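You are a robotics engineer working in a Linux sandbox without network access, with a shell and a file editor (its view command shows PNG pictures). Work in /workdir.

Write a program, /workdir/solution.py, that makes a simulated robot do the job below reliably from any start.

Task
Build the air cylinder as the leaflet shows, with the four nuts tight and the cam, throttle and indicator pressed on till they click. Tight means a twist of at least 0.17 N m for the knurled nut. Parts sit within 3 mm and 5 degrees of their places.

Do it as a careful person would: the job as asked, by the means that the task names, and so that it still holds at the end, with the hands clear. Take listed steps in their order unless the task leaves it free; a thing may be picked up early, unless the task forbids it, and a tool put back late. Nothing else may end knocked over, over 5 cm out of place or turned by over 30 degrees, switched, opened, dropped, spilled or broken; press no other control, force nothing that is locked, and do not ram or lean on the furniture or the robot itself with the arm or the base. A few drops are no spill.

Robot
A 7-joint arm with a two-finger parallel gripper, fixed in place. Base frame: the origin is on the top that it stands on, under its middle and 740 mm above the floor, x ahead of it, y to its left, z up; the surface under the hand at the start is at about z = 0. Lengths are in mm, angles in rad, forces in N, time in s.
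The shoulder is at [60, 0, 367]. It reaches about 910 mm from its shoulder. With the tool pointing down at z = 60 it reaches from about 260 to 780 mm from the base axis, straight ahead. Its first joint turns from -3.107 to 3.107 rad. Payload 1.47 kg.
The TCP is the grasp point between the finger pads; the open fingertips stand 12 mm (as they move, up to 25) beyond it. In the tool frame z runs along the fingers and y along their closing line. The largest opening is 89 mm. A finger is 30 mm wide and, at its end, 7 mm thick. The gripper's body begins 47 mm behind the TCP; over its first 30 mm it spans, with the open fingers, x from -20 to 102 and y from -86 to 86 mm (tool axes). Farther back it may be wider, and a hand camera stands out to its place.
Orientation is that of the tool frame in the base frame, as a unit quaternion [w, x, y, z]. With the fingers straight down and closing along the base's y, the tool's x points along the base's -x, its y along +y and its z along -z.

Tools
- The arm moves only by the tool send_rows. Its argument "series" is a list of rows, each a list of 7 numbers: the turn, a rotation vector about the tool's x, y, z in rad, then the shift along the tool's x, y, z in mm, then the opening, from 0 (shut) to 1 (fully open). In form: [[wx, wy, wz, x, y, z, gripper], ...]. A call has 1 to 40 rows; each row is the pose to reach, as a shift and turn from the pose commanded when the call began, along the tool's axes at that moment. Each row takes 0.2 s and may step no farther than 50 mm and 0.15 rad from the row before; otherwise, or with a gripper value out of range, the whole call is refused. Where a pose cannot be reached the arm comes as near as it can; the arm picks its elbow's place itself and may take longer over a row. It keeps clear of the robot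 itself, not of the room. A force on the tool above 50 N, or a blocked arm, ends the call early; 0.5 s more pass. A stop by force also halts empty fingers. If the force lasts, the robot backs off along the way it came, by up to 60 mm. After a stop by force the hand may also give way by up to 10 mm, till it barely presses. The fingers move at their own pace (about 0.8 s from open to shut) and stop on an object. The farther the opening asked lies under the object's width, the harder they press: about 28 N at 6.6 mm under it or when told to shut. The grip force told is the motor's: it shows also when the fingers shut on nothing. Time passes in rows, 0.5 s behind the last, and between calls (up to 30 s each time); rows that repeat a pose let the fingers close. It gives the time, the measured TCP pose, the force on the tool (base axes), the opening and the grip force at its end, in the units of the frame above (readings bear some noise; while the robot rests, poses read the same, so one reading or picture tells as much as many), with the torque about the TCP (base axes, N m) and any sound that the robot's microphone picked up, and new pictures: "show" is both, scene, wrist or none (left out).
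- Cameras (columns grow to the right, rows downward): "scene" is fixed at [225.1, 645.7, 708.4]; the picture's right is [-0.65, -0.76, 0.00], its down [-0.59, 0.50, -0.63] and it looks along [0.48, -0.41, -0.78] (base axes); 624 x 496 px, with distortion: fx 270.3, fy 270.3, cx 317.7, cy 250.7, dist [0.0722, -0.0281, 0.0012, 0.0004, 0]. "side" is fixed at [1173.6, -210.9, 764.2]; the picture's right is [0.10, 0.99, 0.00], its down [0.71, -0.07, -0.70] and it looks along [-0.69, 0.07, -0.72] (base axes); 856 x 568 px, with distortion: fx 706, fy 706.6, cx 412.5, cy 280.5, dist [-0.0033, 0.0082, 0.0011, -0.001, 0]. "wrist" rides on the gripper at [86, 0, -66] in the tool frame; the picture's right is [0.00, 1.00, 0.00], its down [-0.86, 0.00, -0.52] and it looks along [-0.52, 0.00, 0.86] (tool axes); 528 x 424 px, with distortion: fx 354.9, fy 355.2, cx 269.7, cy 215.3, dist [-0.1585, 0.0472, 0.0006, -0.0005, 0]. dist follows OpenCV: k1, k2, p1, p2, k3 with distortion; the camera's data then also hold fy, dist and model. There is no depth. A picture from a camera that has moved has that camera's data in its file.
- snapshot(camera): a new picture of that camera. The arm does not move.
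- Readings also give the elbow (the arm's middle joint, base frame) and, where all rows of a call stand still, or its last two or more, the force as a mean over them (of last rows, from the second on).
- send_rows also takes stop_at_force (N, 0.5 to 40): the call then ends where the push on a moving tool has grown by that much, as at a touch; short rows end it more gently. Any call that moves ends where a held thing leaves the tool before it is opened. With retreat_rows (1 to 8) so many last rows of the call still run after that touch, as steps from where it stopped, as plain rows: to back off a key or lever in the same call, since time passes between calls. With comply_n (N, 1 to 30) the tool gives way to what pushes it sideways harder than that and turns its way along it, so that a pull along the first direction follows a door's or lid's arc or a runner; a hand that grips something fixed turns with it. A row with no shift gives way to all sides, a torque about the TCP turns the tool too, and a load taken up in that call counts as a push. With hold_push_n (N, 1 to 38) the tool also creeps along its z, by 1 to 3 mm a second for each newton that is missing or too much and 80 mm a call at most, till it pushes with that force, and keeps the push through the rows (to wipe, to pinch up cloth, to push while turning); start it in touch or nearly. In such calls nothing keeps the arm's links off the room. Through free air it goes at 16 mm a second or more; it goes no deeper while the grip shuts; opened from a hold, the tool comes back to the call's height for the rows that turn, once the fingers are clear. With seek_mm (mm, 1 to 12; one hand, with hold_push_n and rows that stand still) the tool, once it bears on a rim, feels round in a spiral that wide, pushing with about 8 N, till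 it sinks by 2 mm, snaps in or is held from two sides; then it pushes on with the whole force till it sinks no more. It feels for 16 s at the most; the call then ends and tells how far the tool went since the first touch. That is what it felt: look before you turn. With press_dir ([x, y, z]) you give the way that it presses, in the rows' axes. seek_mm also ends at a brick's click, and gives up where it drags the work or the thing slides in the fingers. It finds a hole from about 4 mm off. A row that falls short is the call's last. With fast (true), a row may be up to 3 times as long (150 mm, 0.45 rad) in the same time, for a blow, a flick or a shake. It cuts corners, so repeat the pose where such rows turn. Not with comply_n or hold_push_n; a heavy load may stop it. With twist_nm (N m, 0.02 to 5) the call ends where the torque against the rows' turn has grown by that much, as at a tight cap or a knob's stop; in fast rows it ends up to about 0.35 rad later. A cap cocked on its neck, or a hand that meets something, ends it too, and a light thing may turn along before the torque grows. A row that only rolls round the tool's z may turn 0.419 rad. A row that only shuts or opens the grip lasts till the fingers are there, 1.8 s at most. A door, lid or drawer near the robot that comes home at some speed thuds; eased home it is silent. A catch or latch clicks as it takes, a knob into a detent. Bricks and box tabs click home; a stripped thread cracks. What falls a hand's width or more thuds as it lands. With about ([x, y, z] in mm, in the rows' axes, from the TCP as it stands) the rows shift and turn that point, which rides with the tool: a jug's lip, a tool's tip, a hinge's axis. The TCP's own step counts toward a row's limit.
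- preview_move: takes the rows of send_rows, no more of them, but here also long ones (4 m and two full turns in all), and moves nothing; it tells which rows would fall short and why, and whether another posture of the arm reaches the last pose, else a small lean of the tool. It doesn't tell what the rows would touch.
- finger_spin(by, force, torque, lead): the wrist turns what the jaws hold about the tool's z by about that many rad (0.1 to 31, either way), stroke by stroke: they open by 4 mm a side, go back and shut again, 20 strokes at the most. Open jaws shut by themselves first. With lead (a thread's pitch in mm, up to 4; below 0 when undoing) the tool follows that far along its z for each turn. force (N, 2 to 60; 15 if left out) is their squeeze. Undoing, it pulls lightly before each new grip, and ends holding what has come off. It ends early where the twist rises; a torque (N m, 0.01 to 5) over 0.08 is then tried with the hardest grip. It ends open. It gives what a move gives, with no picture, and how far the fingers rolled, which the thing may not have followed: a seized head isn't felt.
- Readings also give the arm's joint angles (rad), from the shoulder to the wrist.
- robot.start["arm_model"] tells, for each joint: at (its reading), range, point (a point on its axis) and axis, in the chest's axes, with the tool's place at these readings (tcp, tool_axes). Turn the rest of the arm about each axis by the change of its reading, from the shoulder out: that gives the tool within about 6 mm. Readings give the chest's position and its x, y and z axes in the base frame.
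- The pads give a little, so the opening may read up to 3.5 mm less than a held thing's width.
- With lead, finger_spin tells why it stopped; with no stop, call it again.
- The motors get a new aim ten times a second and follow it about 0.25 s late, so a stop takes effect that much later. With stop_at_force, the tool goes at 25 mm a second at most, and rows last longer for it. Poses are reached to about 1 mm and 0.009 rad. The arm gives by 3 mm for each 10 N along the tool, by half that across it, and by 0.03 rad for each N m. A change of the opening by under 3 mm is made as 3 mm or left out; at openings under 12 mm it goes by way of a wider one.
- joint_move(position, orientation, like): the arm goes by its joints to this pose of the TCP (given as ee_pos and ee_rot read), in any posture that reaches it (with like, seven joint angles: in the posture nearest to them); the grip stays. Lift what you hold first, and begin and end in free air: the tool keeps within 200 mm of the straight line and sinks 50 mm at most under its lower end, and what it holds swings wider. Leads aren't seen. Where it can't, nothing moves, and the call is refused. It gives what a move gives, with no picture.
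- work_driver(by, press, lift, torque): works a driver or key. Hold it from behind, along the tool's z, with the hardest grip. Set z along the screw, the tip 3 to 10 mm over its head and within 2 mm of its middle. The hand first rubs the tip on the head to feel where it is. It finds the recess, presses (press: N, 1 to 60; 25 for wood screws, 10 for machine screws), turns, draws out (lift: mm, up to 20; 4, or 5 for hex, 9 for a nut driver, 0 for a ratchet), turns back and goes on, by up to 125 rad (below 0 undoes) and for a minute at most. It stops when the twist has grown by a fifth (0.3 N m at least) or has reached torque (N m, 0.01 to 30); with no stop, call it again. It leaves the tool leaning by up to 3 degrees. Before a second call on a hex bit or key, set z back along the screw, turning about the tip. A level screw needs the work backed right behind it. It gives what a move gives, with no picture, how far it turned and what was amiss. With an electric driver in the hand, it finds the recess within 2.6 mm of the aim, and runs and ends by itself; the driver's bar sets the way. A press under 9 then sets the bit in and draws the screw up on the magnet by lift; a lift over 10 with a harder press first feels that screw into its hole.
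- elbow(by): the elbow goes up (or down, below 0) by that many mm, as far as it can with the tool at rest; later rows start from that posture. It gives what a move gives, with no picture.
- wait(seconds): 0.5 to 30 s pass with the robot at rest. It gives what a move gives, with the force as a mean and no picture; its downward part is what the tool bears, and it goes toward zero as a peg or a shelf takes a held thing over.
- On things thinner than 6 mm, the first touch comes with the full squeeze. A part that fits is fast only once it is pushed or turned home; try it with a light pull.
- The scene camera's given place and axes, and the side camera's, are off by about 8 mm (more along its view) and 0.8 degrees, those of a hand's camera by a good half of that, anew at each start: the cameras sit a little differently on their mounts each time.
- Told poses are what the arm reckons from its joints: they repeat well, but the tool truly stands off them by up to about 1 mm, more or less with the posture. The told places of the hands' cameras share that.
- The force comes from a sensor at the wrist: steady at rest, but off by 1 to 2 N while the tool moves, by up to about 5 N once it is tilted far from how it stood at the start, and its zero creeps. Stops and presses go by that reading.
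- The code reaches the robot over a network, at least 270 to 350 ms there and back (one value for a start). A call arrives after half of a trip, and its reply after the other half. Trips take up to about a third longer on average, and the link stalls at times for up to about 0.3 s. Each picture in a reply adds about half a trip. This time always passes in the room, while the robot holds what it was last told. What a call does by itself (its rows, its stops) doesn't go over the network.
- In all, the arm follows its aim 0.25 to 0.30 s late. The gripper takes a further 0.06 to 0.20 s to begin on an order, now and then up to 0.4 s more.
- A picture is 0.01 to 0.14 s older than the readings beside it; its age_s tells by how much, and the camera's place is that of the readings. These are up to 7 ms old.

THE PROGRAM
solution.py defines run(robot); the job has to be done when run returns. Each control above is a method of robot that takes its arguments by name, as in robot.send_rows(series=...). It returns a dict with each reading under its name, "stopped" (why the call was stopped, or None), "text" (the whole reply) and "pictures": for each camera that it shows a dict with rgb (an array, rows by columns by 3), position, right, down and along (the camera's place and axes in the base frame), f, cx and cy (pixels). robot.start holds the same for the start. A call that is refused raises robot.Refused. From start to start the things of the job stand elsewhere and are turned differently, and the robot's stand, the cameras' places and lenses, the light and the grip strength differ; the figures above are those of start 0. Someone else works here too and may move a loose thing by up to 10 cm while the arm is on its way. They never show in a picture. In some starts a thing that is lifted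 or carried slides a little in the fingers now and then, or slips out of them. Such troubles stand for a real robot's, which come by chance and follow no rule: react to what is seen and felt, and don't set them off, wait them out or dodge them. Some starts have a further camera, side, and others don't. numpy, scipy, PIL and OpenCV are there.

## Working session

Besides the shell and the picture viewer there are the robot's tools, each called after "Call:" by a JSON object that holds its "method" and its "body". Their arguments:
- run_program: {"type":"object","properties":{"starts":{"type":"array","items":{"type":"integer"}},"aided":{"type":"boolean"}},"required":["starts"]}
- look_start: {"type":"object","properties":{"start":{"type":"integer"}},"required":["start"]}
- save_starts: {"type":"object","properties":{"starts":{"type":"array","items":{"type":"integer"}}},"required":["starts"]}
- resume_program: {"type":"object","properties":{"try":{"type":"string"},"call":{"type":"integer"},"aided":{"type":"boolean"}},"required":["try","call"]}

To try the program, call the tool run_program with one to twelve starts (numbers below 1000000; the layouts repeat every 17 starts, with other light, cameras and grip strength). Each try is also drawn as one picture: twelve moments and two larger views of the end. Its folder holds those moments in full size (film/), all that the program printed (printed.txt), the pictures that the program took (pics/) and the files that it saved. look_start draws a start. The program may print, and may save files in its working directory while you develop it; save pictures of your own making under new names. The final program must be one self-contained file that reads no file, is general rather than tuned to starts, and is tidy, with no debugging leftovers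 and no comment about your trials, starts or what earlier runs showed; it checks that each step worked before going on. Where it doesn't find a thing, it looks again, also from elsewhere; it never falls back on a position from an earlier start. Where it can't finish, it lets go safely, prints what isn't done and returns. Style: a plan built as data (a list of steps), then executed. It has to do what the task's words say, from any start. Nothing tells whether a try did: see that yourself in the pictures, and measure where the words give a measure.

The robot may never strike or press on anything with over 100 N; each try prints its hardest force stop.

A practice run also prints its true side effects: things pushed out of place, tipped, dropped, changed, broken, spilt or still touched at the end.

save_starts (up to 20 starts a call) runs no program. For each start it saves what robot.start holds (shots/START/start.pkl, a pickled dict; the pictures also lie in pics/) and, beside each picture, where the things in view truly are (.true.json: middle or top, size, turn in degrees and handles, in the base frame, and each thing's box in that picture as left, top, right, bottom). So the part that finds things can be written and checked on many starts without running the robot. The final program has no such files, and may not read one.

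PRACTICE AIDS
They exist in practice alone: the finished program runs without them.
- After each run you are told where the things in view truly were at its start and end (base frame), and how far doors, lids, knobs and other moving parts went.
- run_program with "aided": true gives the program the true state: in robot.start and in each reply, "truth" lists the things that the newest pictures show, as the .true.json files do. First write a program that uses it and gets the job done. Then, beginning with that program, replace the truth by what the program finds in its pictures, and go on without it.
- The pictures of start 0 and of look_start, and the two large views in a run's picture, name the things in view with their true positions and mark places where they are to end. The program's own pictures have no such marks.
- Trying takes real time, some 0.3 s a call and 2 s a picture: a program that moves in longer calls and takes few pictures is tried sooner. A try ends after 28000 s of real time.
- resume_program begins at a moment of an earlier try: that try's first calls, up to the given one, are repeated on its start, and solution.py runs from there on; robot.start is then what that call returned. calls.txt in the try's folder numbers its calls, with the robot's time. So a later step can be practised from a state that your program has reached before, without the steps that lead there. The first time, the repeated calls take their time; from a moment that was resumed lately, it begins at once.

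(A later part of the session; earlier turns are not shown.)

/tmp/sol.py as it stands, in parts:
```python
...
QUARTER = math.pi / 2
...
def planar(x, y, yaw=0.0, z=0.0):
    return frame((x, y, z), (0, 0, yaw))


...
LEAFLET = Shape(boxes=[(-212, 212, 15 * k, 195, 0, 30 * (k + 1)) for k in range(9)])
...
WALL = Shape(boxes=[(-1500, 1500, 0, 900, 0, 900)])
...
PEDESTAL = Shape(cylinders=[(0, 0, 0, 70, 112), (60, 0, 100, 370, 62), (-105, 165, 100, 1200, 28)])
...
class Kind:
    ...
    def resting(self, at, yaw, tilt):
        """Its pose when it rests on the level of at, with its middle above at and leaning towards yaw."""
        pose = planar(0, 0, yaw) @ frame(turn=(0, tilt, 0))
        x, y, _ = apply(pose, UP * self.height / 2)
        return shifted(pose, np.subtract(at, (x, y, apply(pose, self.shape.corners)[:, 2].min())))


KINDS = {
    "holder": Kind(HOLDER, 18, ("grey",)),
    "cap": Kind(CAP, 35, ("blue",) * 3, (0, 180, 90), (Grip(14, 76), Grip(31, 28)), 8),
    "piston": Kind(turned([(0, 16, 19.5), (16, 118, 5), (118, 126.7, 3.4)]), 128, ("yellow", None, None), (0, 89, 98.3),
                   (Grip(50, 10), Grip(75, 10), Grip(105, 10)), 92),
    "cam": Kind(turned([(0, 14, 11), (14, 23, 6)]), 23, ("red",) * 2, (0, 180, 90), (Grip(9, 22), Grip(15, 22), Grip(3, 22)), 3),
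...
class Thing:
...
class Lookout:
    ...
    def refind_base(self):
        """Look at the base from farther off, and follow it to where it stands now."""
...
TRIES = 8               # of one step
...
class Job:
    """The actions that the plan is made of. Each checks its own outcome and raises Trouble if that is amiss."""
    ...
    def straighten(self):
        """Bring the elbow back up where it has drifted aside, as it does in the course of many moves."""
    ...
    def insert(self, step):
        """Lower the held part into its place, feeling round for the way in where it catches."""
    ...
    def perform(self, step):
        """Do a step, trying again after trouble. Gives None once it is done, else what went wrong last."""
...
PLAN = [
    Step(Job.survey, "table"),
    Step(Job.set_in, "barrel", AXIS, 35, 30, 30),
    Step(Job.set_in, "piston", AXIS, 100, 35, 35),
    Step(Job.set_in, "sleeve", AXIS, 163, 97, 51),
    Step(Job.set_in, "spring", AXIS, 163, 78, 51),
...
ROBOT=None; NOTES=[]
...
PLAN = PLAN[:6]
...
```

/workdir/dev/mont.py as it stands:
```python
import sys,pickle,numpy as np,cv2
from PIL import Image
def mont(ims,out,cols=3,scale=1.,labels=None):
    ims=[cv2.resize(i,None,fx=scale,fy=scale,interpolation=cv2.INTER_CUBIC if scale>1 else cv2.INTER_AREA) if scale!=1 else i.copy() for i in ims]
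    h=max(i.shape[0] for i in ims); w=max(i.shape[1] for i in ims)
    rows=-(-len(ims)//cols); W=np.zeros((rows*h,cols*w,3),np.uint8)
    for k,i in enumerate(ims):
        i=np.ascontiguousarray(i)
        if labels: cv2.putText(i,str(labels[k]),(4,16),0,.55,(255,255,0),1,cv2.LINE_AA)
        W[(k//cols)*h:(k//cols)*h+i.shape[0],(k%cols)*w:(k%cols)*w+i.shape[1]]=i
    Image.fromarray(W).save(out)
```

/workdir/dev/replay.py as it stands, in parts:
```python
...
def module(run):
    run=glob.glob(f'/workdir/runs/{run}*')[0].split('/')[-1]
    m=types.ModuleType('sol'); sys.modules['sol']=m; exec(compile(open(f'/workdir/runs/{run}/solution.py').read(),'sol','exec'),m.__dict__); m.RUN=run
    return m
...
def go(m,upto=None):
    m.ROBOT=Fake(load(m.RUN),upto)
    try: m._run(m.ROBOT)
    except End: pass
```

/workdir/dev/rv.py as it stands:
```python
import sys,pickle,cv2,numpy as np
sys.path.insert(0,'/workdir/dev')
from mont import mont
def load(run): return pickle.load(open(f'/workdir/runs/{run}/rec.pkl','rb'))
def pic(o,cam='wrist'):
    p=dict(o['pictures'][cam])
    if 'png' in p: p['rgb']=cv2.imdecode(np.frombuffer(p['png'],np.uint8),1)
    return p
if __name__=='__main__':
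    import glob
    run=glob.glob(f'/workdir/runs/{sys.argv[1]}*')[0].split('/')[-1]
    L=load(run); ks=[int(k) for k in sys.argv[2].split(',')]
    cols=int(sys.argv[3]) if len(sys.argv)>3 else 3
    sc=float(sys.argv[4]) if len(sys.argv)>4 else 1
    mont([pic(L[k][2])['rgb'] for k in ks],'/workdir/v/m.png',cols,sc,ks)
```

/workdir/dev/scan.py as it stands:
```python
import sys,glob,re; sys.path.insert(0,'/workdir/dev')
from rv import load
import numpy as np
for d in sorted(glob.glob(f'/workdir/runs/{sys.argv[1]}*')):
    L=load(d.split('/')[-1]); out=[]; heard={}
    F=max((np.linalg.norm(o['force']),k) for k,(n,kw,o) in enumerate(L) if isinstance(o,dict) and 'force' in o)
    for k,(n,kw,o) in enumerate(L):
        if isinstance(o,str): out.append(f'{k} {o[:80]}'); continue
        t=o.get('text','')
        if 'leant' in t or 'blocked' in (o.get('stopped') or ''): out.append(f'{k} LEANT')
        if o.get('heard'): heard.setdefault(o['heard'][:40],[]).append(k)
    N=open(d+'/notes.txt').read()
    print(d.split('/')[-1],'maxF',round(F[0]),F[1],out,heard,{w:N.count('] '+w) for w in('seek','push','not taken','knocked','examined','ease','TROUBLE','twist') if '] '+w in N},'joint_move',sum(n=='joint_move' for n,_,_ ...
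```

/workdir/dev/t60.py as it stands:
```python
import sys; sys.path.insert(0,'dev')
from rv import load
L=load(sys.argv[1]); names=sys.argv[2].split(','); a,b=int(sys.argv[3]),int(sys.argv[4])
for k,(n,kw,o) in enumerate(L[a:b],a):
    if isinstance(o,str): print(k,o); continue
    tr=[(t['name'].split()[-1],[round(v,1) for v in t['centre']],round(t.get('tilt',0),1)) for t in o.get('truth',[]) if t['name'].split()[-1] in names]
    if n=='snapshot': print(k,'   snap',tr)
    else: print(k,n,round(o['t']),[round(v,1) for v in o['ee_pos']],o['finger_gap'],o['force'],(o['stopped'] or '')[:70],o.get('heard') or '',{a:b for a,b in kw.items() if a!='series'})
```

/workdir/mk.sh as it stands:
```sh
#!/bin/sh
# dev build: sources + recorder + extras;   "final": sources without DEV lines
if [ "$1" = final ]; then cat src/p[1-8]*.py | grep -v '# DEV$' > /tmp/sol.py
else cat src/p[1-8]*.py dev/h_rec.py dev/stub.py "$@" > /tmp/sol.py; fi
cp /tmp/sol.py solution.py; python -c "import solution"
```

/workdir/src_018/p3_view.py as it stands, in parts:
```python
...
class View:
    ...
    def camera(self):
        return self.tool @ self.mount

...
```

Call:
{"method": "run_program", "body": {"starts": [284,285,286,287,288,289,290,291], "aided": true}}

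```text
start 284: the program ran to its end; ended at 460 s after 205 calls; force stops 0; side effects: none; picture: runs/030_start284/film.png
truly, at the start (base frame, mm): cylinder base middle [405.0, -158.0, 63.0], turned -108.0 degrees; cylinder barrel middle [596.0, -143.0, 35.0], turned -56.0 degrees; piston middle [716.0, -440.0, 64.0], turned 129.0 degrees; stop sleeve middle [497.0, -337.0, 10.0], turned -116.0 degrees; return spring middle [814.0, -355.0, 22.0], turned -56.0 degrees; front cap middle [632.0, -338.0, 18.0], turned 168.0 degrees; guide bush middle [458.0, 65.0, 12.0], turned 28.0 degrees; knurled nut middle [573.0, -218.0, 9.0], turned 27.0 degrees; knurled nut middle [386.0, 9.0, 9.0], turned 157.0 degrees; knurled nut middle [272.0, 207.0, 9.0], turned -147.0 degrees; knurled nut middle [544.0, 25.0, 9.0], turned -114.0 degrees; trip cam middle [296.0, 50.0, 12.0], turned 33.0 degrees; air throttle middle [507.0, -18.0, 9.0], turned -88.0 degrees; pressure indicator middle [412.0, 111.0, 8.0], turned 39.0 degrees; fitting holder middle [293.0, -60.0, 9.0], turned 135.0 degrees
truly, at the end (base frame, mm): cylinder base middle [405.0, -158.0, 63.0], turned -108.0 degrees; cylinder barrel middle [420.0, -163.0, 65.0], turned -42.0 degrees; piston middle [420.0, -164.0, 99.0], turned 164.0 degrees; stop sleeve middle [421.0, -163.0, 61.0], turned -76.0 degrees; return spring middle [421.0, -161.0, 73.0], turned -77.0 degrees; front cap middle [420.0, -163.0, 113.0], turned 162.0 degrees; guide bush middle [458.0, 65.0, 12.0], turned 28.0 degrees; knurled nut middle [573.0, -218.0, 9.0], turned 27.0 degrees; knurled nut middle [386.0, 9.0, 9.0], turned 157.0 degrees; knurled nut middle [272.0, 207.0, 9.0], turned -147.0 degrees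; knurled nut middle [544.0, 25.0, 9.0], turned -114.0 degrees; trip cam middle [296.0, 50.0, 12.0], turned 33.0 degrees; air throttle middle [507.0, -18.0, 9.0], turned -88.0 degrees; pressure indicator middle [412.0, 111.0, 8.0], turned 39.0 degrees; fitting holder middle [293.0, -60.0, 9.0], turned 135.0 degrees; leaflet middle [339.0, -411.0, 133.0], turned 141.0 degrees
[42 t=103 rt=170 cpu=21] TROUBLE inject barrel 14.2 late 46.7 46.7
[45 t=113 rt=190 cpu=21] TROUBLE the barrel has slid in the fingers
[96 t=218 rt=384 cpu=25] TROUBLE inject piston 14.6 early 9.9 9.9
[97 t=218 rt=385 cpu=25] TROUBLE the piston has slid in the fingers
[134 t=296 rt=443 cpu=27] TROUBLE inject sleeve 6.4 early 19.5 19.2
[173 t=384 rt=539 cpu=31] TROUBLE inject spring 12.6 early 35.5 35.5
[197 t=438 rt=589 cpu=32] TROUBLE inject cap 5.0 late 76.0 76.0
The air cylinder is built.
calls 205 t 460 rt 612

start 285: the program ran to its end; ended at 341 s after 158 calls; force stops 0; side effects: none; picture: runs/030_start285/film.png
truly, at the start (base frame, mm): cylinder base middle [420.0, -308.0, 63.0], turned -64.0 degrees; cylinder barrel middle [562.0, -266.0, 35.0], turned -62.0 degrees; piston middle [488.0, -481.0, 64.0], turned 76.0 degrees; stop sleeve middle [258.0, -210.0, 10.0], turned -120.0 degrees; return spring middle [247.0, -321.0, 22.0], turned -148.0 degrees; front cap middle [642.0, -328.0, 18.0], turned -3.0 degrees; guide bush middle [333.0, -411.0, 12.0], turned -12.0 degrees; knurled nut middle [459.0, -158.0, 9.0], turned -33.0 degrees; knurled nut middle [522.0, -139.0, 9.0], turned 157.0 degrees; knurled nut middle [335.0, -182.0, 9.0], turned 23.0 degrees; knurled nut middle [343.0, -10.0, 9.0], turned -52.0 degrees; trip cam middle [334.0,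 -82.0, 12.0], turned 26.0 degrees; air throttle middle [377.0, -140.0, 9.0], turned -105.0 degrees; pressure indicator middle [412.0, -49.0, 8.0], turned -178.0 degrees; fitting holder middle [187.0, -166.0, 9.0], turned 135.0 degrees
truly, at the end (base frame, mm): cylinder base middle [420.0, -308.0, 63.0], turned -64.0 degrees; cylinder barrel middle [433.0, -301.0, 65.0], turned -99.0 degrees; piston middle [434.0, -301.0, 99.0], turned 77.0 degrees; stop sleeve middle [434.0, -301.0, 61.0], turned -134.0 degrees; return spring middle [435.0, -302.0, 73.0], turned -151.0 degrees; front cap middle [433.0, -301.0, 113.0], turned -64.0 degrees; guide bush middle [333.0, -411.0, 12.0], turned -12.0 degrees; knurled nut middle [459.0, -158.0, 9.0], turned -33.0 degrees; knurled nut middle [522.0, -139.0, 9.0], turned 157.0 degrees; knurled nut middle [335.0, -182.0, 9.0], turned 23.0 degrees; knurled nut middle [343.0, -10.0, 9.0], turned -52.0 degrees; trip cam middle [334.0, -82.0, 12.0], turned 26.0 degrees; air throttle middle [377.0, -140.0, 9.0], turned -105.0 degrees; pressure indicator middle [412.0, -49.0, 8.0], turned -178.0 degrees; leaflet middle [207.0, -513.0, 133.0], turned 138.0 degrees; fitting holder middle [187.0, -166.0, 9.0], turned 135.0 degrees
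[44 t=107 rt=108 cpu=20] TROUBLE inject barrel 12.1 late 46.0 46.0
[66 t=148 rt=146 cpu=21] TROUBLE inject piston 20.6 early 9.5 9.5
[67 t=148 rt=147 cpu=21] TROUBLE the piston has slid in the fingers
[104 t=223 rt=225 cpu=23] TROUBLE inject sleeve 9.3 late 19.2 19.2
[126 t=269 rt=269 cpu=24] TROUBLE inject spring 11.2 early 35.5 35.5
[150 t=320 rt=362 cpu=26] TROUBLE inject cap 4.4 late 76.0 76.0
The air cylinder is built.
calls 158 t 340 rt 399

start 286: the program ran to its end; ended at 424 s after 189 calls; force stops 0; side effects: none; picture: runs/030_start286/film.png
truly, at the start (base frame, mm): cylinder base middle [538.0, 158.0, 63.0], turned -173.0 degrees; cylinder barrel middle [631.0, 305.0, 35.0], turned -65.0 degrees; piston middle [908.0, 207.0, 64.0], turned -17.0 degrees; stop sleeve middle [666.0, 124.0, 10.0], turned 28.0 degrees; return spring middle [774.0, 7.0, 22.0], turned -22.0 degrees; front cap middle [726.0, 233.0, 18.0], turned -96.0 degrees; guide bush middle [795.0, -55.0, 12.0], turned -24.0 degrees; knurled nut middle [199.0, 152.0, 9.0], turned -141.0 degrees; knurled nut middle [403.0, 136.0, 9.0], turned 105.0 degrees; knurled nut middle [335.0, 213.0, 9.0], turned -40.0 degrees; knurled nut middle [346.0, 319.0, 9.0], turned 62.0 degrees; trip cam middle [313.0, 124.0, 12.0], turned -156.0 degrees; air throttle middle [417.0, 202.0, 9.0], turned -147.0 degrees; pressure indicator middle [183.0, 231.0, 8.0], turned -167.0 degrees; leaflet middle [395.0, -141.0, 133.0], turned 165.0 degrees; fitting holder middle [250.0, 65.0, 9.0], turned 180.0 degrees
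truly, at the end (base frame, mm): cylinder base middle [538.0, 158.0, 63.0], turned -173.0 degrees; cylinder barrel middle [540.0, 142.0, 65.0], turned -87.0 degrees; piston middle [540.0, 143.0, 99.0], turned -48.0 degrees; stop sleeve middle [540.0, 142.0, 61.0], turned 22.0 degrees; return spring middle [539.0, 143.0, 73.0], turned -10.0 degrees; front cap middle [540.0, 142.0, 113.0], turned -83.0 degrees; guide bush middle [795.0, -55.0, 12.0], turned -24.0 degrees; knurled nut middle [199.0, 152.0, 9.0], turned -141.0 degrees; knurled nut middle [403.0, 136.0, 9.0], turned 105.0 degrees; knurled nut middle [335.0, 213.0, 9.0], turned -40.0 degrees; knurled nut middle [346.0, 319.0, 9.0], turned 62.0 degrees; trip cam middle [313.0, 124.0, 12.0], turned -156.0 degrees; air throttle middle [417.0, 202.0, 9.0], turned -147.0 degrees; pressure indicator middle [183.0, 231.0, 8.0], turned -167.0 degrees; leaflet middle [395.0, -141.0, 133.0], turned 165.0 degrees; fitting holder middle [250.0, 65.0, 9.0], turned 180.0 degrees
[44 t=106 rt=171 cpu=20] TROUBLE inject barrel 13.0 late 46.7 46.7
[82 t=189 rt=327 cpu=30] TROUBLE inject piston 20.2 late 9.9 9.9
[85 t=197 rt=343 cpu=30] TROUBLE the piston has slid in the fingers
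[122 t=277 rt=428 cpu=32] TROUBLE inject sleeve 6.5 late 20.0 20.0
[158 t=350 rt=503 cpu=34] TROUBLE inject spring 13.5 late 35.2 35.2
[181 t=403 rt=559 cpu=36] TROUBLE inject cap 5.9 late 76.0 76.0
The air cylinder is built.
calls 189 t 424 rt 576

start 287: the program ran to its end; ended at 412 s after 191 calls; force stops 0; side effects: none; picture: runs/030_start287/film.png
truly, at the start (base frame, mm): cylinder base middle [404.0, -318.0, 63.0], turned 130.0 degrees; cylinder barrel middle [484.0, -502.0, 35.0], turned 12.0 degrees; piston middle [611.0, -440.0, 64.0], turned 48.0 degrees; stop sleeve middle [583.0, -226.0, 10.0], turned 25.0 degrees; return spring middle [300.0, -402.0, 22.0], turned 135.0 degrees; front cap middle [729.0, -423.0, 18.0], turned -34.0 degrees; guide bush middle [286.0, -144.0, 12.0], turned 18.0 degrees; knurled nut middle [232.0, -83.0, 9.0], turned -141.0 degrees; knurled nut middle [416.0, -32.0, 9.0], turned 112.0 degrees; knurled nut middle [350.0, -170.0, 9.0], turned -22.0 degrees; knurled nut middle [404.0, -127.0, 9.0], turned -70.0 degrees; trip cam middle [301.0, -290.0, 12.0], turned 10.0 degrees; air throttle middle [298.0, -52.0, 9.0], turned 82.0 degrees; pressure indicator middle [331.0, -231.0, 8.0], turned 85.0 degrees; leaflet middle [247.0, -556.0, 133.0], turned 133.0 degrees; fitting holder middle [187.0, -166.0, 9.0], turned 135.0 degrees
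truly, at the end (base frame, mm): cylinder base middle [404.0, -318.0, 63.0], turned 130.0 degrees; cylinder barrel middle [393.0, -328.0, 65.0], turned 28.0 degrees; piston middle [392.0, -329.0, 99.0], turned 54.0 degrees; stop sleeve middle [392.0, -329.0, 61.0], turned -6.0 degrees; return spring middle [393.0, -330.0, 73.0], turned 146.0 degrees; front cap middle [392.0, -329.0, 113.0], turned -50.0 degrees; guide bush middle [286.0, -144.0, 12.0], turned 18.0 degrees; knurled nut middle [232.0, -83.0, 9.0], turned -141.0 degrees; knurled nut middle [416.0, -32.0, 9.0], turned 112.0 degrees; knurled nut middle [350.0, -170.0, 9.0], turned -22.0 degrees; knurled nut middle [404.0, -127.0, 9.0], turned -70.0 degrees; trip cam middle [301.0, -290.0, 12.0], turned 10.0 degrees; air throttle middle [298.0, -52.0, 9.0], turned 82.0 degrees; pressure indicator middle [331.0, -231.0, 8.0], turned 85.0 degrees; leaflet middle [247.0, -556.0, 133.0], turned 133.0 degrees; fitting holder middle [187.0, -166.0, 9.0], turned 135.0 degrees
[44 t=109 rt=204 cpu=22] TROUBLE inject barrel 14.3 late 46.8 46.8
[47 t=119 rt=226 cpu=22] TROUBLE the barrel has slid in the fingers
[84 t=191 rt=358 cpu=25] TROUBLE inject piston 27.9 early 10.0 6.8
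[85 t=191 rt=362 cpu=25] TROUBLE the piston has slid in the fingers
[86 t=193 rt=363 cpu=25] TROUBLE the piston hangs by a thinner end
[123 t=266 rt=432 cpu=27] TROUBLE inject sleeve 7.0 late 20.0 20.0
[145 t=312 rt=485 cpu=29] TROUBLE inject spring 8.5 late 34.5 34.5
[182 t=390 rt=571 cpu=32] TROUBLE inject cap 5.2 early 76.0 76.0
The air cylinder is built.
calls 191 t 412 rt 596

start 288: the program ran to its end; ended at 397 s after 190 calls; force stops 0; side effects: none; picture: runs/030_start288/film.png
truly, at the start (base frame, mm): cylinder base middle [512.0, -274.0, 63.0], turned 50.0 degrees; cylinder barrel middle [439.0, -372.0, 35.0], turned -135.0 degrees; piston middle [652.0, -240.0, 64.0], turned -157.0 degrees; stop sleeve middle [496.0, -99.0, 10.0], turned 135.0 degrees; return spring middle [457.0, -143.0, 22.0], turned -25.0 degrees; front cap middle [552.0, -581.0, 18.0], turned -3.0 degrees; guide bush middle [703.0, -389.0, 12.0], turned 68.0 degrees; knurled nut middle [196.0, 71.0, 9.0], turned 27.0 degrees; knurled nut middle [264.0, -74.0, 9.0], turned 43.0 degrees; knurled nut middle [328.0, 22.0, 9.0], turned -112.0 degrees; knurled nut middle [385.0, -153.0, 9.0], turned 179.0 degrees; trip cam middle [347.0, -32.0, 12.0], turned -43.0 degrees; air throttle middle [290.0, -293.0, 9.0], turned 37.0 degrees; pressure indicator middle [283.0, -205.0, 8.0], turned 55.0 degrees; fitting holder middle [223.0, -131.0, 9.0], turned 135.0 degrees
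truly, at the end (base frame, mm): cylinder base middle [512.0, -274.0, 63.0], turned 50.0 degrees; cylinder barrel middle [500.0, -265.0, 65.0], turned -113.0 degrees; piston middle [501.0, -266.0, 99.0], turned -159.0 degrees; stop sleeve middle [500.0, -265.0, 61.0], turned 95.0 degrees; return spring middle [502.0, -265.0, 73.0], turned -49.0 degrees; front cap middle [500.0, -265.0, 113.0], turned 50.0 degrees; guide bush middle [703.0, -389.0, 12.0], turned 68.0 degrees; knurled nut middle [196.0, 71.0, 9.0], turned 27.0 degrees; knurled nut middle [264.0, -74.0, 9.0], turned 43.0 degrees; knurled nut middle [328.0, 22.0, 9.0], turned -112.0 degrees; knurled nut middle [385.0, -153.0, 9.0], turned 179.0 degrees; trip cam middle [347.0, -32.0, 12.0], turned -43.0 degrees; air throttle middle [290.0, -293.0, 9.0], turned 37.0 degrees; pressure indicator middle [283.0, -205.0, 8.0], turned 55.0 degrees; fitting holder middle [223.0, -131.0, 9.0], turned 135.0 degrees; leaflet middle [171.0, -455.0, 133.0], turned 133.0 degrees
[44 t=105 rt=114 cpu=18] TROUBLE inject barrel 14.1 early 46.8 46.8
[45 t=105 rt=115 cpu=18] TROUBLE the barrel has slid in the fingers
[82 t=174 rt=179 cpu=21] TROUBLE inject piston 16.2 early 10.0 10.0
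[83 t=174 rt=181 cpu=21] TROUBLE the piston has slid in the fingers
[120 t=248 rt=267 cpu=23] TROUBLE inject sleeve 9.1 early 19.2 19.2
[143 t=293 rt=356 cpu=24] TROUBLE inject spring 9.6 late 35.2 35.2
[180 t=372 rt=476 cpu=27] TROUBLE inject cap 5.0 early 76.0 76.0
The air cylinder is built.
calls 190 t 397 rt 511

start 289: the program ran to its end; ended at 547 s after 259 calls; force stops 0; side effects: none; picture: runs/030_start289/film.png
truly, at the start (base frame, mm): cylinder base middle [489.0, -360.0, 63.0], turned 133.0 degrees; cylinder barrel middle [678.0, -519.0, 35.0], turned -114.0 degrees; piston middle [350.0, -295.0, 64.0], turned -42.0 degrees; stop sleeve middle [628.0, -200.0, 10.0], turned -99.0 degrees; return spring middle [615.0, -293.0, 22.0], turned -82.0 degrees; front cap middle [726.0, -375.0, 18.0], turned 68.0 degrees; guide bush middle [568.0, -479.0, 12.0], turned -132.0 degrees; knurled nut middle [453.0, -139.0, 9.0], turned -21.0 degrees; knurled nut middle [231.0, 64.0, 9.0], turned -161.0 degrees; knurled nut middle [347.0, 47.0, 9.0], turned -86.0 degrees; knurled nut middle [363.0, -8.0, 9.0], turned 138.0 degrees; trip cam middle [291.0, -176.0, 12.0], turned 5.0 degrees; air throttle middle [434.0, -5.0, 9.0], turned -28.0 degrees; pressure indicator middle [384.0, -103.0, 8.0], turned -105.0 degrees; fitting holder middle [258.0, -95.0, 9.0], turned 135.0 degrees; leaflet middle [246.0, -436.0, 133.0], turned 145.0 degrees
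truly, at the end (base frame, mm): cylinder base middle [489.0, -360.0, 63.0], turned 133.0 degrees; cylinder barrel middle [478.0, -370.0, 65.0], turned 76.0 degrees; piston middle [478.0, -371.0, 99.0], turned -23.0 degrees; stop sleeve middle [477.0, -371.0, 61.0], turned -114.0 degrees; return spring middle [478.0, -371.0, 73.0], turned -98.0 degrees; front cap middle [478.0, -370.0, 113.0], turned 43.0 degrees; guide bush middle [568.0, -479.0, 12.0], turned -132.0 degrees; knurled nut middle [453.0, -139.0, 9.0], turned -21.0 degrees; knurled nut middle [231.0, 64.0, 9.0], turned -161.0 degrees; knurled nut middle [347.0, 47.0, 9.0], turned -86.0 degrees; knurled nut middle [363.0, -8.0, 9.0], turned 138.0 degrees; trip cam middle [291.0, -176.0, 12.0], turned 5.0 degrees; air throttle middle [434.0, -5.0, 9.0], turned -28.0 degrees; pressure indicator middle [384.0, -103.0, 8.0], turned -105.0 degrees; leaflet middle [246.0, -436.0, 133.0], turned 145.0 degrees; fitting holder middle [258.0, -95.0, 9.0], turned 135.0 degrees
[58 t=137 rt=127 cpu=19] TROUBLE inject barrel 12.5 late 46.4 46.4
[59 t=139 rt=129 cpu=19] TROUBLE the barrel slipped out
[117 t=256 rt=239 cpu=26] TROUBLE inject piston 22.3 late 9.9 9.9
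[118 t=258 rt=239 cpu=26] TROUBLE the piston slipped out
[158 t=340 rt=374 cpu=32] TROUBLE inject sleeve 5.2 late 19.8 19.8
[180 t=385 rt=433 cpu=33] TROUBLE inject spring 11.8 early 35.3 35.3
[200 t=428 rt=507 cpu=35] TROUBLE the cap slipped out
[250 t=525 rt=591 cpu=44] TROUBLE inject cap 7.9 early 76.0 76.0
The air cylinder is built.
calls 259 t 546 rt 620

start 290: the program ran to its end; ended at 366 s after 176 calls; force stops 0; side effects: none; picture: runs/030_start290/film.png
truly, at the start (base frame, mm): cylinder base middle [484.0, 331.0, 63.0], turned -173.0 degrees; cylinder barrel middle [709.0, 207.0, 35.0], turned 38.0 degrees; piston middle [426.0, 22.0, 64.0], turned 56.0 degrees; stop sleeve middle [663.0, 282.0, 10.0], turned -167.0 degrees; return spring middle [623.0, 104.0, 22.0], turned 78.0 degrees; front cap middle [418.0, 190.0, 18.0], turned -77.0 degrees; guide bush middle [557.0, 130.0, 12.0], turned -129.0 degrees; knurled nut middle [258.0, 239.0, 9.0], turned 65.0 degrees; knurled nut middle [391.0, 352.0, 9.0], turned -97.0 degrees; knurled nut middle [278.0, 183.0, 9.0], turned 89.0 degrees; knurled nut middle [505.0, 24.0, 9.0], turned 126.0 degrees; trip cam middle [298.0, 63.0, 12.0], turned 79.0 degrees; air throttle middle [232.0, 312.0, 9.0], turned -39.0 degrees; pressure indicator middle [351.0, 315.0, 8.0], turned -95.0 degrees; fitting holder middle [200.0, 115.0, 9.0], turned 180.0 degrees
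truly, at the end (base frame, mm): cylinder base middle [484.0, 331.0, 63.0], turned -173.0 degrees; cylinder barrel middle [486.0, 316.0, 65.0], turned 46.0 degrees; piston middle [486.0, 316.0, 99.0], turned 78.0 degrees; stop sleeve middle [486.0, 317.0, 61.0], turned -173.0 degrees; return spring middle [485.0, 316.0, 73.0], turned 80.0 degrees; front cap middle [486.0, 316.0, 113.0], turned -82.0 degrees; guide bush middle [557.0, 130.0, 12.0], turned -129.0 degrees; knurled nut middle [258.0, 239.0, 9.0], turned 65.0 degrees; knurled nut middle [391.0, 352.0, 9.0], turned -97.0 degrees; knurled nut middle [278.0, 183.0, 9.0], turned 89.0 degrees; knurled nut middle [505.0, 24.0, 9.0], turned 126.0 degrees; trip cam middle [298.0, 63.0, 12.0], turned 79.0 degrees; air throttle middle [232.0, 312.0, 9.0], turned -39.0 degrees; pressure indicator middle [351.0, 315.0, 8.0], turned -95.0 degrees; fitting holder middle [200.0, 115.0, 9.0], turned 180.0 degrees
[44 t=98 rt=95 cpu=17] TROUBLE inject barrel 17.9 early 46.8 46.8
[45 t=98 rt=96 cpu=17] TROUBLE the barrel has slid in the fingers
[82 t=171 rt=161 cpu=20] TROUBLE inject piston 28.8 early 10.0 6.8
[83 t=171 rt=162 cpu=20] TROUBLE the piston has slid in the fingers
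[84 t=173 rt=163 cpu=20] TROUBLE the piston hangs by a thinner end
[121 t=249 rt=239 cpu=22] TROUBLE inject sleeve 7.6 early 20.0 19.5
[144 t=294 rt=297 cpu=24] TROUBLE inject spring 14.0 late 35.2 35.2
[167 t=342 rt=382 cpu=25] TROUBLE inject cap 6.6 late 76.0 76.0
The air cylinder is built.
calls 176 t 365 rt 419

start 291: the program ran to its end; ended at 501 s after 232 calls; force stops 0; side effects: none; picture: runs/030_start291/film.png
truly, at the start (base frame, mm): cylinder base middle [455.0, -203.0, 63.0], turned 135.0 degrees; cylinder barrel middle [555.0, -7.0, 35.0], turned -27.0 degrees; piston middle [709.0, -154.0, 64.0], turned 179.0 degrees; stop sleeve middle [609.0, -215.0, 10.0], turned 23.0 degrees; return spring middle [625.0, -139.0, 22.0], turned -163.0 degrees; front cap middle [626.0, -332.0, 18.0], turned 110.0 degrees; guide bush middle [779.0, -419.0, 12.0], turned -120.0 degrees; knurled nut middle [523.0, -297.0, 9.0], turned -180.0 degrees; knurled nut middle [538.0, -78.0, 9.0], turned 170.0 degrees; knurled nut middle [498.0, 34.0, 9.0], turned -13.0 degrees; knurled nut middle [381.0, -104.0, 9.0], turned 69.0 degrees; trip cam middle [319.0, -75.0, 12.0], turned 86.0 degrees; air throttle middle [360.0, 90.0, 9.0], turned 111.0 degrees; pressure indicator middle [341.0, 12.0, 8.0], turned 174.0 degrees; leaflet middle [223.0, -365.0, 133.0], turned 138.0 degrees
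truly, at the end (base frame, mm): cylinder base middle [455.0, -203.0, 63.0], turned 135.0 degrees; cylinder barrel middle [445.0, -214.0, 65.0], turned -52.0 degrees; piston middle [444.0, -213.0, 99.0], turned 164.0 degrees; stop sleeve middle [445.0, -213.0, 61.0], turned -11.0 degrees; return spring middle [443.0, -213.0, 73.0], turned 165.0 degrees; front cap middle [445.0, -214.0, 113.0], turned -135.0 degrees; guide bush middle [779.0, -419.0, 12.0], turned -120.0 degrees; knurled nut middle [523.0, -297.0, 9.0], turned -180.0 degrees; knurled nut middle [538.0, -78.0, 9.0], turned 170.0 degrees; knurled nut middle [498.0, 34.0, 9.0], turned -13.0 degrees; knurled nut middle [381.0, -104.0, 9.0], turned 69.0 degrees; trip cam middle [319.0, -75.0, 12.0], turned 86.0 degrees; air throttle middle [360.0, 90.0, 9.0], turned 111.0 degrees; pressure indicator middle [341.0, 12.0, 8.0], turned 174.0 degrees; leaflet middle [223.0, -365.0, 133.0], turned 138.0 degrees; fitting holder middle [258.0, -25.0, 9.0], turned 135.0 degrees
[45 t=111 rt=143 cpu=21] TROUBLE inject barrel 17.5 early 46.7 46.7
[46 t=111 rt=146 cpu=21] TROUBLE the barrel has slid in the fingers
[83 t=178 rt=276 cpu=23] TROUBLE inject piston 16.8 late 9.9 9.9
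[86 t=187 rt=289 cpu=24] TROUBLE the piston has slid in the fingers
[123 t=265 rt=409 cpu=26] TROUBLE inject sleeve 5.3 early 19.5 19.5
[146 t=312 rt=447 cpu=27] TROUBLE inject spring 9.1 late 35.5 35.5
[169 t=360 rt=503 cpu=29] TROUBLE inject cap 6.5 early 76.2 76.2
[171 t=365 rt=511 cpu=29] TROUBLE the cap slipped out
The air cylinder is built.
calls 232 t 501 rt 650
```

```bash
cd /workdir; python dev/scan.py 030; grep -h -A3 "inject" runs/030*/notes.txt | grep -c . ; grep -h " seek \| push " runs/030*/notes.txt | cut -c1-140; python - <<'E'
import glob
c=[l.split() for l in open('runs/028_start282/calls.txt') if l.split()[-1]=='snapshot']
p=sorted(int(f.split('/')[-1][:3]) for f in glob.glob('runs/028_start282/pics/*_wrist.png'))[1:]
print(len(c),len(p),[(a[0],b) for a,b in zip(c,p) if 565<b<600])
E
cat > dev/t65.py <<'E'
import sys,pickle; sys.path.insert(0,'dev')
from replay import *
m=module('029_start282'); J=[]
oi=m.Job.__init__
def init(s,r): oi(s,r); J.append(s)
m.Job.__init__=init
go(m,30); j=J[0]
pickle.dump(dict(mount=j.arm.camera.mount,greens=j.arm.camera.greens,fix=[p for s,p in j.table.fixtures],outline=j.table.outline,start={k:v for k,v in m.ROBOT.start.items() if k in('arm_model','chest position')},holder=[t.pose for t in j.table.loose if t.name=='holder'][0]),open('cache/state282.pkl','wb'))
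E
python dev/t65.py; cat > dev/x_res.py <<'E'
# practice only: go on with the indicator from a moment of an earlier try
def _resume(robot):
    S=_pk.load(open('/workdir/cache/state282.pkl','rb')); robot.start=dict(robot.start,**S['start'])
    job=Job(robot); t=job.table; job.arm.camera.mount=S['mount']; job.arm.camera.greens=S['greens']
    t.fixtures=list(zip((PEDESTAL,LEAFLET,WALL),S['fix'])); t.outline=S['outline']; t.base=planar(332,-304,math.radians(-83))@planar(0,15)
    t.built=[s for s in PLAN if s.name in KINDS and s.name!='indicator']
    t.loose=[Thing('holder',S['holder']),Thing('indicator',KINDS['indicator'].resting((168,-234,0),1.4,QUARTER),lost=True)]
    job.straighten(); job.lookout.refind_base()
    for s in PLAN[-2:]: print(s,job.perform(s))
_run=_resume; TRIES=3
E
./mk.sh dev/x_res.py
```

```text
030_start284 maxF 3 165 [] {} {'TROUBLE': 7} joint_move 2
030_start285 maxF 2 143 [] {} {'TROUBLE': 6} joint_move 2
030_start286 maxF 3 174 [] {} {'TROUBLE': 6} joint_move 3
030_start287 maxF 4 46 [] {} {'TROUBLE': 8} joint_move 2
030_start288 maxF 3 187 [] {} {'push': 1, 'TROUBLE': 7} joint_move 2
030_start289 maxF 3 229 [] {} {'not taken': 1, 'examined': 4, 'TROUBLE': 8} joint_move 3
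030_start290 maxF 3 173 [] {} {'push': 1, 'TROUBLE': 8} joint_move 2
030_start291 maxF 3 138 [] {} {'push': 1, 'examined': 1, 'TROUBLE': 8} joint_move 2
199
[187 t=392 rt=506 cpu=27] push [-0.18 -0.34 94.99] [-1.7  1.2  2.6]
[173 t=361 rt=413 cpu=25] push [-1.46 -0.26 96.26] [-0.6 -1.6  2.8]
[229 t=497 rt=646 cpu=43] push [ 0.1  -0.86 95.5 ] [-0.2  0.1 -1.8]
171 171 [('513', 568), ('517', 573), ('520', 576), ('523', 579), ('531', 588), ('532', 589), ('534', 591), ('536', 593), ('538', 595), ('540', 597)]
```

Call:
{"method": "resume_program", "body": {"try": "028_start282", "call": 522, "aided": true}}

```text
start 282: the program ran to its end; ended at 1467 s after 64 calls; force stops 0; side effects: none; picture: runs/031_start282/film.png
truly, at the start (base frame, mm): cylinder base middle [332.0, -304.0, 63.0], turned -82.0 degrees; cylinder barrel middle [624.0, -478.0, 35.0], turned 108.0 degrees; piston middle [477.0, -439.0, 64.0], turned 14.0 degrees; stop sleeve middle [505.0, -495.0, 10.0], turned 58.0 degrees; return spring middle [588.0, -277.0, 22.0], turned -48.0 degrees; front cap middle [718.0, -406.0, 18.0], turned -110.0 degrees; guide bush middle [623.0, -571.0, 12.0], turned -14.0 degrees; knurled nut middle [274.0, -160.0, 9.0], turned -128.0 degrees; knurled nut middle [294.0, -99.0, 9.0], turned 118.0 degrees; knurled nut middle [351.0, -2.0, 9.0], turned -102.0 degrees; knurled nut middle [248.0, 11.0, 9.0], turned 84.0 degrees; trip cam middle [370.0, -144.0, 12.0], turned -158.0 degrees; air throttle middle [456.0, -240.0, 9.0], turned 144.0 degrees; pressure indicator middle [168.0, -234.0, 8.0], turned 81.0 degrees; leaflet middle [148.0, -464.0, 133.0], turned 135.0 degrees; fitting holder middle [187.0, -166.0, 9.0], turned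 135.0 degrees
truly, at the end (base frame, mm): cylinder base middle [332.0, -304.0, 63.0], turned -83.0 degrees; cylinder barrel middle [347.0, -303.0, 65.0], turned 66.0 degrees; piston middle [347.0, -303.0, 99.0], turned -22.0 degrees; stop sleeve middle [347.0, -303.0, 61.0], turned 32.0 degrees; return spring middle [347.0, -302.0, 73.0], turned -94.0 degrees; front cap middle [346.0, -303.0, 112.0], turned -173.0 degrees; guide bush middle [347.0, -303.0, 128.0], turned -50.0 degrees; knurled nut middle [371.0, -271.0, 122.0], turned 160.0 degrees; knurled nut middle [323.0, -334.0, 122.0], turned 22.0 degrees; knurled nut middle [378.0, -326.0, 122.0], turned 145.0 degrees; knurled nut middle [316.0, -278.0, 122.0], turned -31.0 degrees; trip cam middle [347.0, -303.0, 165.0], turned 145.0 degrees; air throttle middle [283.0, -289.0, 56.0], turned -152.0 degrees; pressure indicator middle [288.0, -332.0, 53.0], turned 118.0 degrees; leaflet middle [148.0, -464.0, 133.0], turned 135.0 degrees; fitting holder middle [199.0, -163.0, 9.0], turned 125.0 degrees
[22 t=1362 rt=54 cpu=5] TROUBLE the indicator slipped out
press on: indicator None
stand back: cylinder None
calls 64 t 1467 rt 156
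```

```bash
cd /workdir; cut -c1-200 runs/031_start282/notes.txt; python dev/t60.py 031_start282 indicator,holder 12 40 | cut -c1-200; python dev/rv.py 031_start282 $(python - <<'E'
import sys; sys.path.insert(0,'dev')
from rv import load
L=load('031_start282'); print(','.join(str(k) for k,e in enumerate(L) if e[0]=='snapshot' and 12<k<45))
E
) 4 0.7
```

```text
[4 t=1321 rt=9 cpu=1] refind [(0.7, array([1.34, 2.79, 2.58])), (0.68, array([0.97, 2.62, 1.79]))]
[4 t=1321 rt=9 cpu=1] base Fit(x=array([-0.56, -1.32, -0.  ]), match=0.6780895854151526, count=215)
[11 t=1334 rt=23 cpu=3] examined indicator [ 139.34 -147.01    8.  ] [0.83 0.68 0.5  1.  ] [(array([ 141.72, -156.68,    8.  ]), 1.57, array([1.01, 0.77, 0.54, 2.  ]))]
[11 t=1334 rt=24 cpu=4] move indicator [173.26  -1.08  31.47   1.08  -0.65] [381.34  -0.48  31.47  -2.5   -0.65] False
[13 t=1338 rt=30 cpu=5] spot indicator [ 0.91  0.38 -0.  ] 0.0 1.09 True
[17 t=1349 rt=39 cpu=5] hidden indicator
[18 t=1351 rt=41 cpu=5] H [32.83 -0.    3.86] [31.88 -0.    5.12] 15.6
[21 t=1355 rt=45 cpu=5] held Fit(x=array([-0.09,  0.04, -0.18,  0.  ]), match=0.4065949576241629, count=77) Fit(x=array([-0.  ,  0.04, -0.19,  0.  ]), match=0.39771944516664975, count=77) 0.7
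[22 t=1362 rt=54 cpu=5] TROUBLE the indicator slipped out
[26 t=1371 rt=63 cpu=5] refind [(0.7, array([1.08, 0.22, 2.65])), (0.7, array([1.06, 0.56, 3.14]))]
[26 t=1371 rt=63 cpu=6] base Fit(x=array([-0.51, -1.33, -0.  ]), match=0.6112471963757666, count=214)
[31 t=1379 rt=70 cpu=7] examined indicator [ 388.93 -180.84    8.  ] [0.75 0.64 0.42 1.  ] [(array([ 388.28, -179.9 ,    8.  ]), 1.57, array([1.06, 0.81, 0.49, 3.  ]))]
[31 t=1379 rt=70 cpu=7] move indicator [389.87  -0.47  28.6   -2.47   1.05] [390.76  -1.01  77.56  -2.27  -0.52] True
[33 t=1390 rt=78 cpu=8] spot indicator [ 0.55  0.33 -0.  ] 0.0 1.31 True
[36 t=1399 rt=84 cpu=8] spot indicator [-0.8   0.52 -0.  ] 0.0 1.15 True
[37 t=1402 rt=85 cpu=8] H [ 2.91  0.   45.51] [ 2.44  0.   45.42] 16.0
[40 t=1404 rt=89 cpu=8] held Fit(x=array([ 0.01,  0.39,  0.31, -0.  ]), match=0.360411101696538, count=102) Fit(x=array([0.08, 0.38, 1.93, 0.05]), match=0.4832546641525713, count=103) 1.1
[43 t=1415 rt=105 cpu=8] held Fit(x=array([-0.18,  0.04, -0.22, -0.  ]), match=0.42429098752465577, count=101) Fit(x=array([-0.02,  0.06, -0.19, -0.01]), match=0.42946430281096815, count=102) 0.9
[43 t=1415 rt=105 cpu=8] base Fit(x=array([-0.48, -1.43,  0.  ]), match=0.5134388567453407, count=249)
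[45 t=1420 rt=113 cpu=8] probe [ 21.93 -62.11  34.78] [-0.2  0.5  0.6]
[48 t=1424 rt=119 cpu=8] base Fit(x=array([ 0.37,  0.  , -0.  ]), match=0.7422680412371134, count=194)
[48 t=1424 rt=119 cpu=8] seated indicator Fit(x=array([ 0.24, -0.27, -0.29]), match=0.3160825488211095, count=87)
[50 t=1429 rt=123 cpu=8] base Fit(x=array([0.59, 1.  , 0.  ]), match=0.6202371908848979, count=251)
[50 t=1429 rt=123 cpu=8] seated indicator Fit(x=array([-0.2 , -0.17, -0.83]), match=0.36875143918124115, count=88)
[53 t=1445 rt=132 cpu=8] touch 1.1413601349978535 [-0.3 -0.1  1. ]
[54 t=1448 rt=139 cpu=8] pressed -0.05863986500213514 [-0.3 -0.1  0.9] 1
[57 t=1451 rt=143 cpu=8] base Fit(x=array([-0.01,  0.08,  0.  ]), match=0.6686490711412931, count=76)
[57 t=1451 rt=143 cpu=8] seated indicator Fit(x=array([-0.35,  0.31,  1.08]), match=0.7663534604586087, count=26)
[64 t=1467 rt=155 cpu=9] base Fit(x=array([-0.57, -0.8 , -0.  ]), match=0.6454451497395833, count=225)
[64 t=1467 rt=155 cpu=9] seated cap Fit(x=array([ 0.03, -0.48, -0.24]), match=0.7801000154935397, count=130)
[64 t=1467 rt=155 cpu=9] base Fit(x=array([-0.06, -0.08, -0.  ]), match=0.5934096227718305, count=158)
[64 t=1467 rt=155 cpu=9] seated nut Fit(x=array([ 0.77, -0.25, -1.03]), match=0.8870504718937285, count=73)
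[64 t=1467 rt=155 cpu=9] base Fit(x=array([-0.  ,  0.01, -0.  ]), match=0.5996044014073625, count=158)
[64 t=1467 rt=155 cpu=9] seated nut Fit(x=array([ 0.78, -0.43, -0.24]), match=0.7358490566037735, count=53)
[64 t=1467 rt=155 cpu=9] base Fit(x=array([ 0.03,  0.01, -0.  ]), match=0.6060798741594146, count=158)
[64 t=1467 rt=155 cpu=9] seated nut Fit(x=array([ 0.97, -0.39, -0.31]), match=0.8082191780821918, count=73)
[64 t=1467 rt=155 cpu=9] base Fit(x=array([-0.03,  0.01,  0.  ]), match=0.6191045543815517, count=158)
[64 t=1467 rt=155 cpu=9] seated nut Fit(x=array([ 0.22, -0.33, -0.74]), match=0.8458993467566085, count=73)
[64 t=1467 rt=155 cpu=9] base Fit(x=array([ 0.02, -0.02, -0.  ]), match=0.6060969195788419, count=158)
[64 t=1467 rt=155 cpu=9] seated bush Fit(x=array([ 0.6 , -0.29,  0.55]), match=0.7142857142857143, count=49)
[64 t=1467 rt=155 cpu=9] base Fit(x=array([ 0.,  0., -0.]), match=0.5998164309731012, count=158)
[64 t=1467 rt=155 cpu=9] seated cam Fit(x=array([ 0.59, -0.16,  1.39]), match=0.5545376256569144, count=97)
[64 t=1467 rt=155 cpu=9] base Fit(x=array([-0.01, -0.01,  0.  ]), match=0.5935479176195362, count=158)
[64 t=1467 rt=155 cpu=9] seated throttle Fit(x=array([ 0.36, -0.27,  0.15]), match=0.8057039388020834, count=75)
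[64 t=1467 rt=156 cpu=9] base Fit(x=array([ 0.02,  0.  , -0.  ]), match=0.6125028586085839, count=158)
[64 t=1467 rt=156 cpu=9] seated indicator Fit(x=array([-0.1 , -0.48,  1.25]), match=0.5866285772884593, count=68)
12 send_rows 1338 [171.9, -153.7, 174.5] 88.8 [0.1, -0.9, -0.2]   {}
13    snap [('indicator', [142.0, -156.0, 8.0], 90), ('holder', [187.0, -166.0, 9.0], 0)]
14 send_rows 1340 [171.9, -153.6, 174.3] 54.9 [0.1, -0.8, -0.2]   {}
15 send_rows 1346 [172.1, -152.8, 70.4] 54.9 [-0.1, -0.6, 0.0]   {'stop_at_force': 5}
16 send_rows 1349 [141.5, -152.7, 31.1] 54.9 [0.2, -0.8, 0.1]   {'stop_at_force': 5}
17    snap [('indicator', [142.0, -156.0, 8.0], 90), ('holder', [187.0, -166.0, 9.0], 0)]
18 send_rows 1351 [142.4, -152.3, 31.4] 15.6 [-0.3, -0.8, -0.3]   {}
19 send_rows 1353 [142.3, -152.6, 39.5] 15.6 [0.3, -0.8, -0.5]   {'stop_at_force': 12}
20 send_rows 1355 [172.7, -152.8, 92.9] 15.6 [0.1, -0.6, -0.4]   {}
21    snap [('indicator', [167.0, -152.0, 69.0], 86), ('holder', [199.0, -163.0, 9.0], 0)]
22 send_rows 1362 [398.4, -174.7, 81.1] 0.0 [-0.2, 0.0, 0.2] stopped in row 30: the held thing left the tool; the commanded pose is thud {}
23 send_rows 1364 [398.3, -174.7, 81.1] 8.1 [-0.2, 0.2, -0.1]   {}
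24 send_rows 1366 [397.9, -175.0, 120.8] 8.1 [-0.1, 0.1, 0.3]   {}
25 send_rows 1371 [465.8, -336.6, 239.3] 88.8 [0.2, -0.2, -0.4]   {}
26    snap [('indicator', [387.0, -179.0, 8.0], 90), ('holder', [199.0, -163.0, 9.0], 0)]
27    snap [('indicator', [387.0, -179.0, 8.0], 90), ('holder', [199.0, -163.0, 9.0], 0)]
28 send_rows 1375 [421.2, -198.7, 169.3] 88.8 [-0.2, -0.1, -0.2]   {}
29    snap [('indicator', [387.0, -179.0, 8.0], 90), ('holder', [199.0, -163.0, 9.0], 0)]
30 send_rows 1379 [394.4, -172.4, 173.0] 88.8 [0.2, 0.2, -0.1]   {}
31    snap [('indicator', [387.0, -179.0, 8.0], 90), ('holder', [199.0, -163.0, 9.0], 0)]
32 send_rows 1390 [408.7, -175.9, 172.0] 88.8 [0.1, -0.8, -0.3]   {}
33    snap [('indicator', [387.0, -179.0, 8.0], 90), ('holder', [199.0, -163.0, 9.0], 0)]
34 send_rows 1392 [408.3, -175.8, 171.6] 32.4 [0.3, -1.1, -0.2]   {}
35 send_rows 1399 [408.1, -175.3, 28.2] 32.4 [0.2, -1.0, 0.0]   {'stop_at_force': 5}
36    snap [('indicator', [387.0, -179.0, 8.0], 90), ('holder', [199.0, -163.0, 9.0], 0)]
37 send_rows 1402 [408.1, -175.3, 28.2] 16.0 [0.2, -1.0, -0.1]   {}
38 send_rows 1403 [407.4, -175.2, 36.8] 16.0 [0.3, -0.8, -0.5]   {'stop_at_force': 12}
39 send_rows 1404 [408.3, -174.8, 50.6] 16.0 [0.4, -0.9, -0.4]   {}
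```

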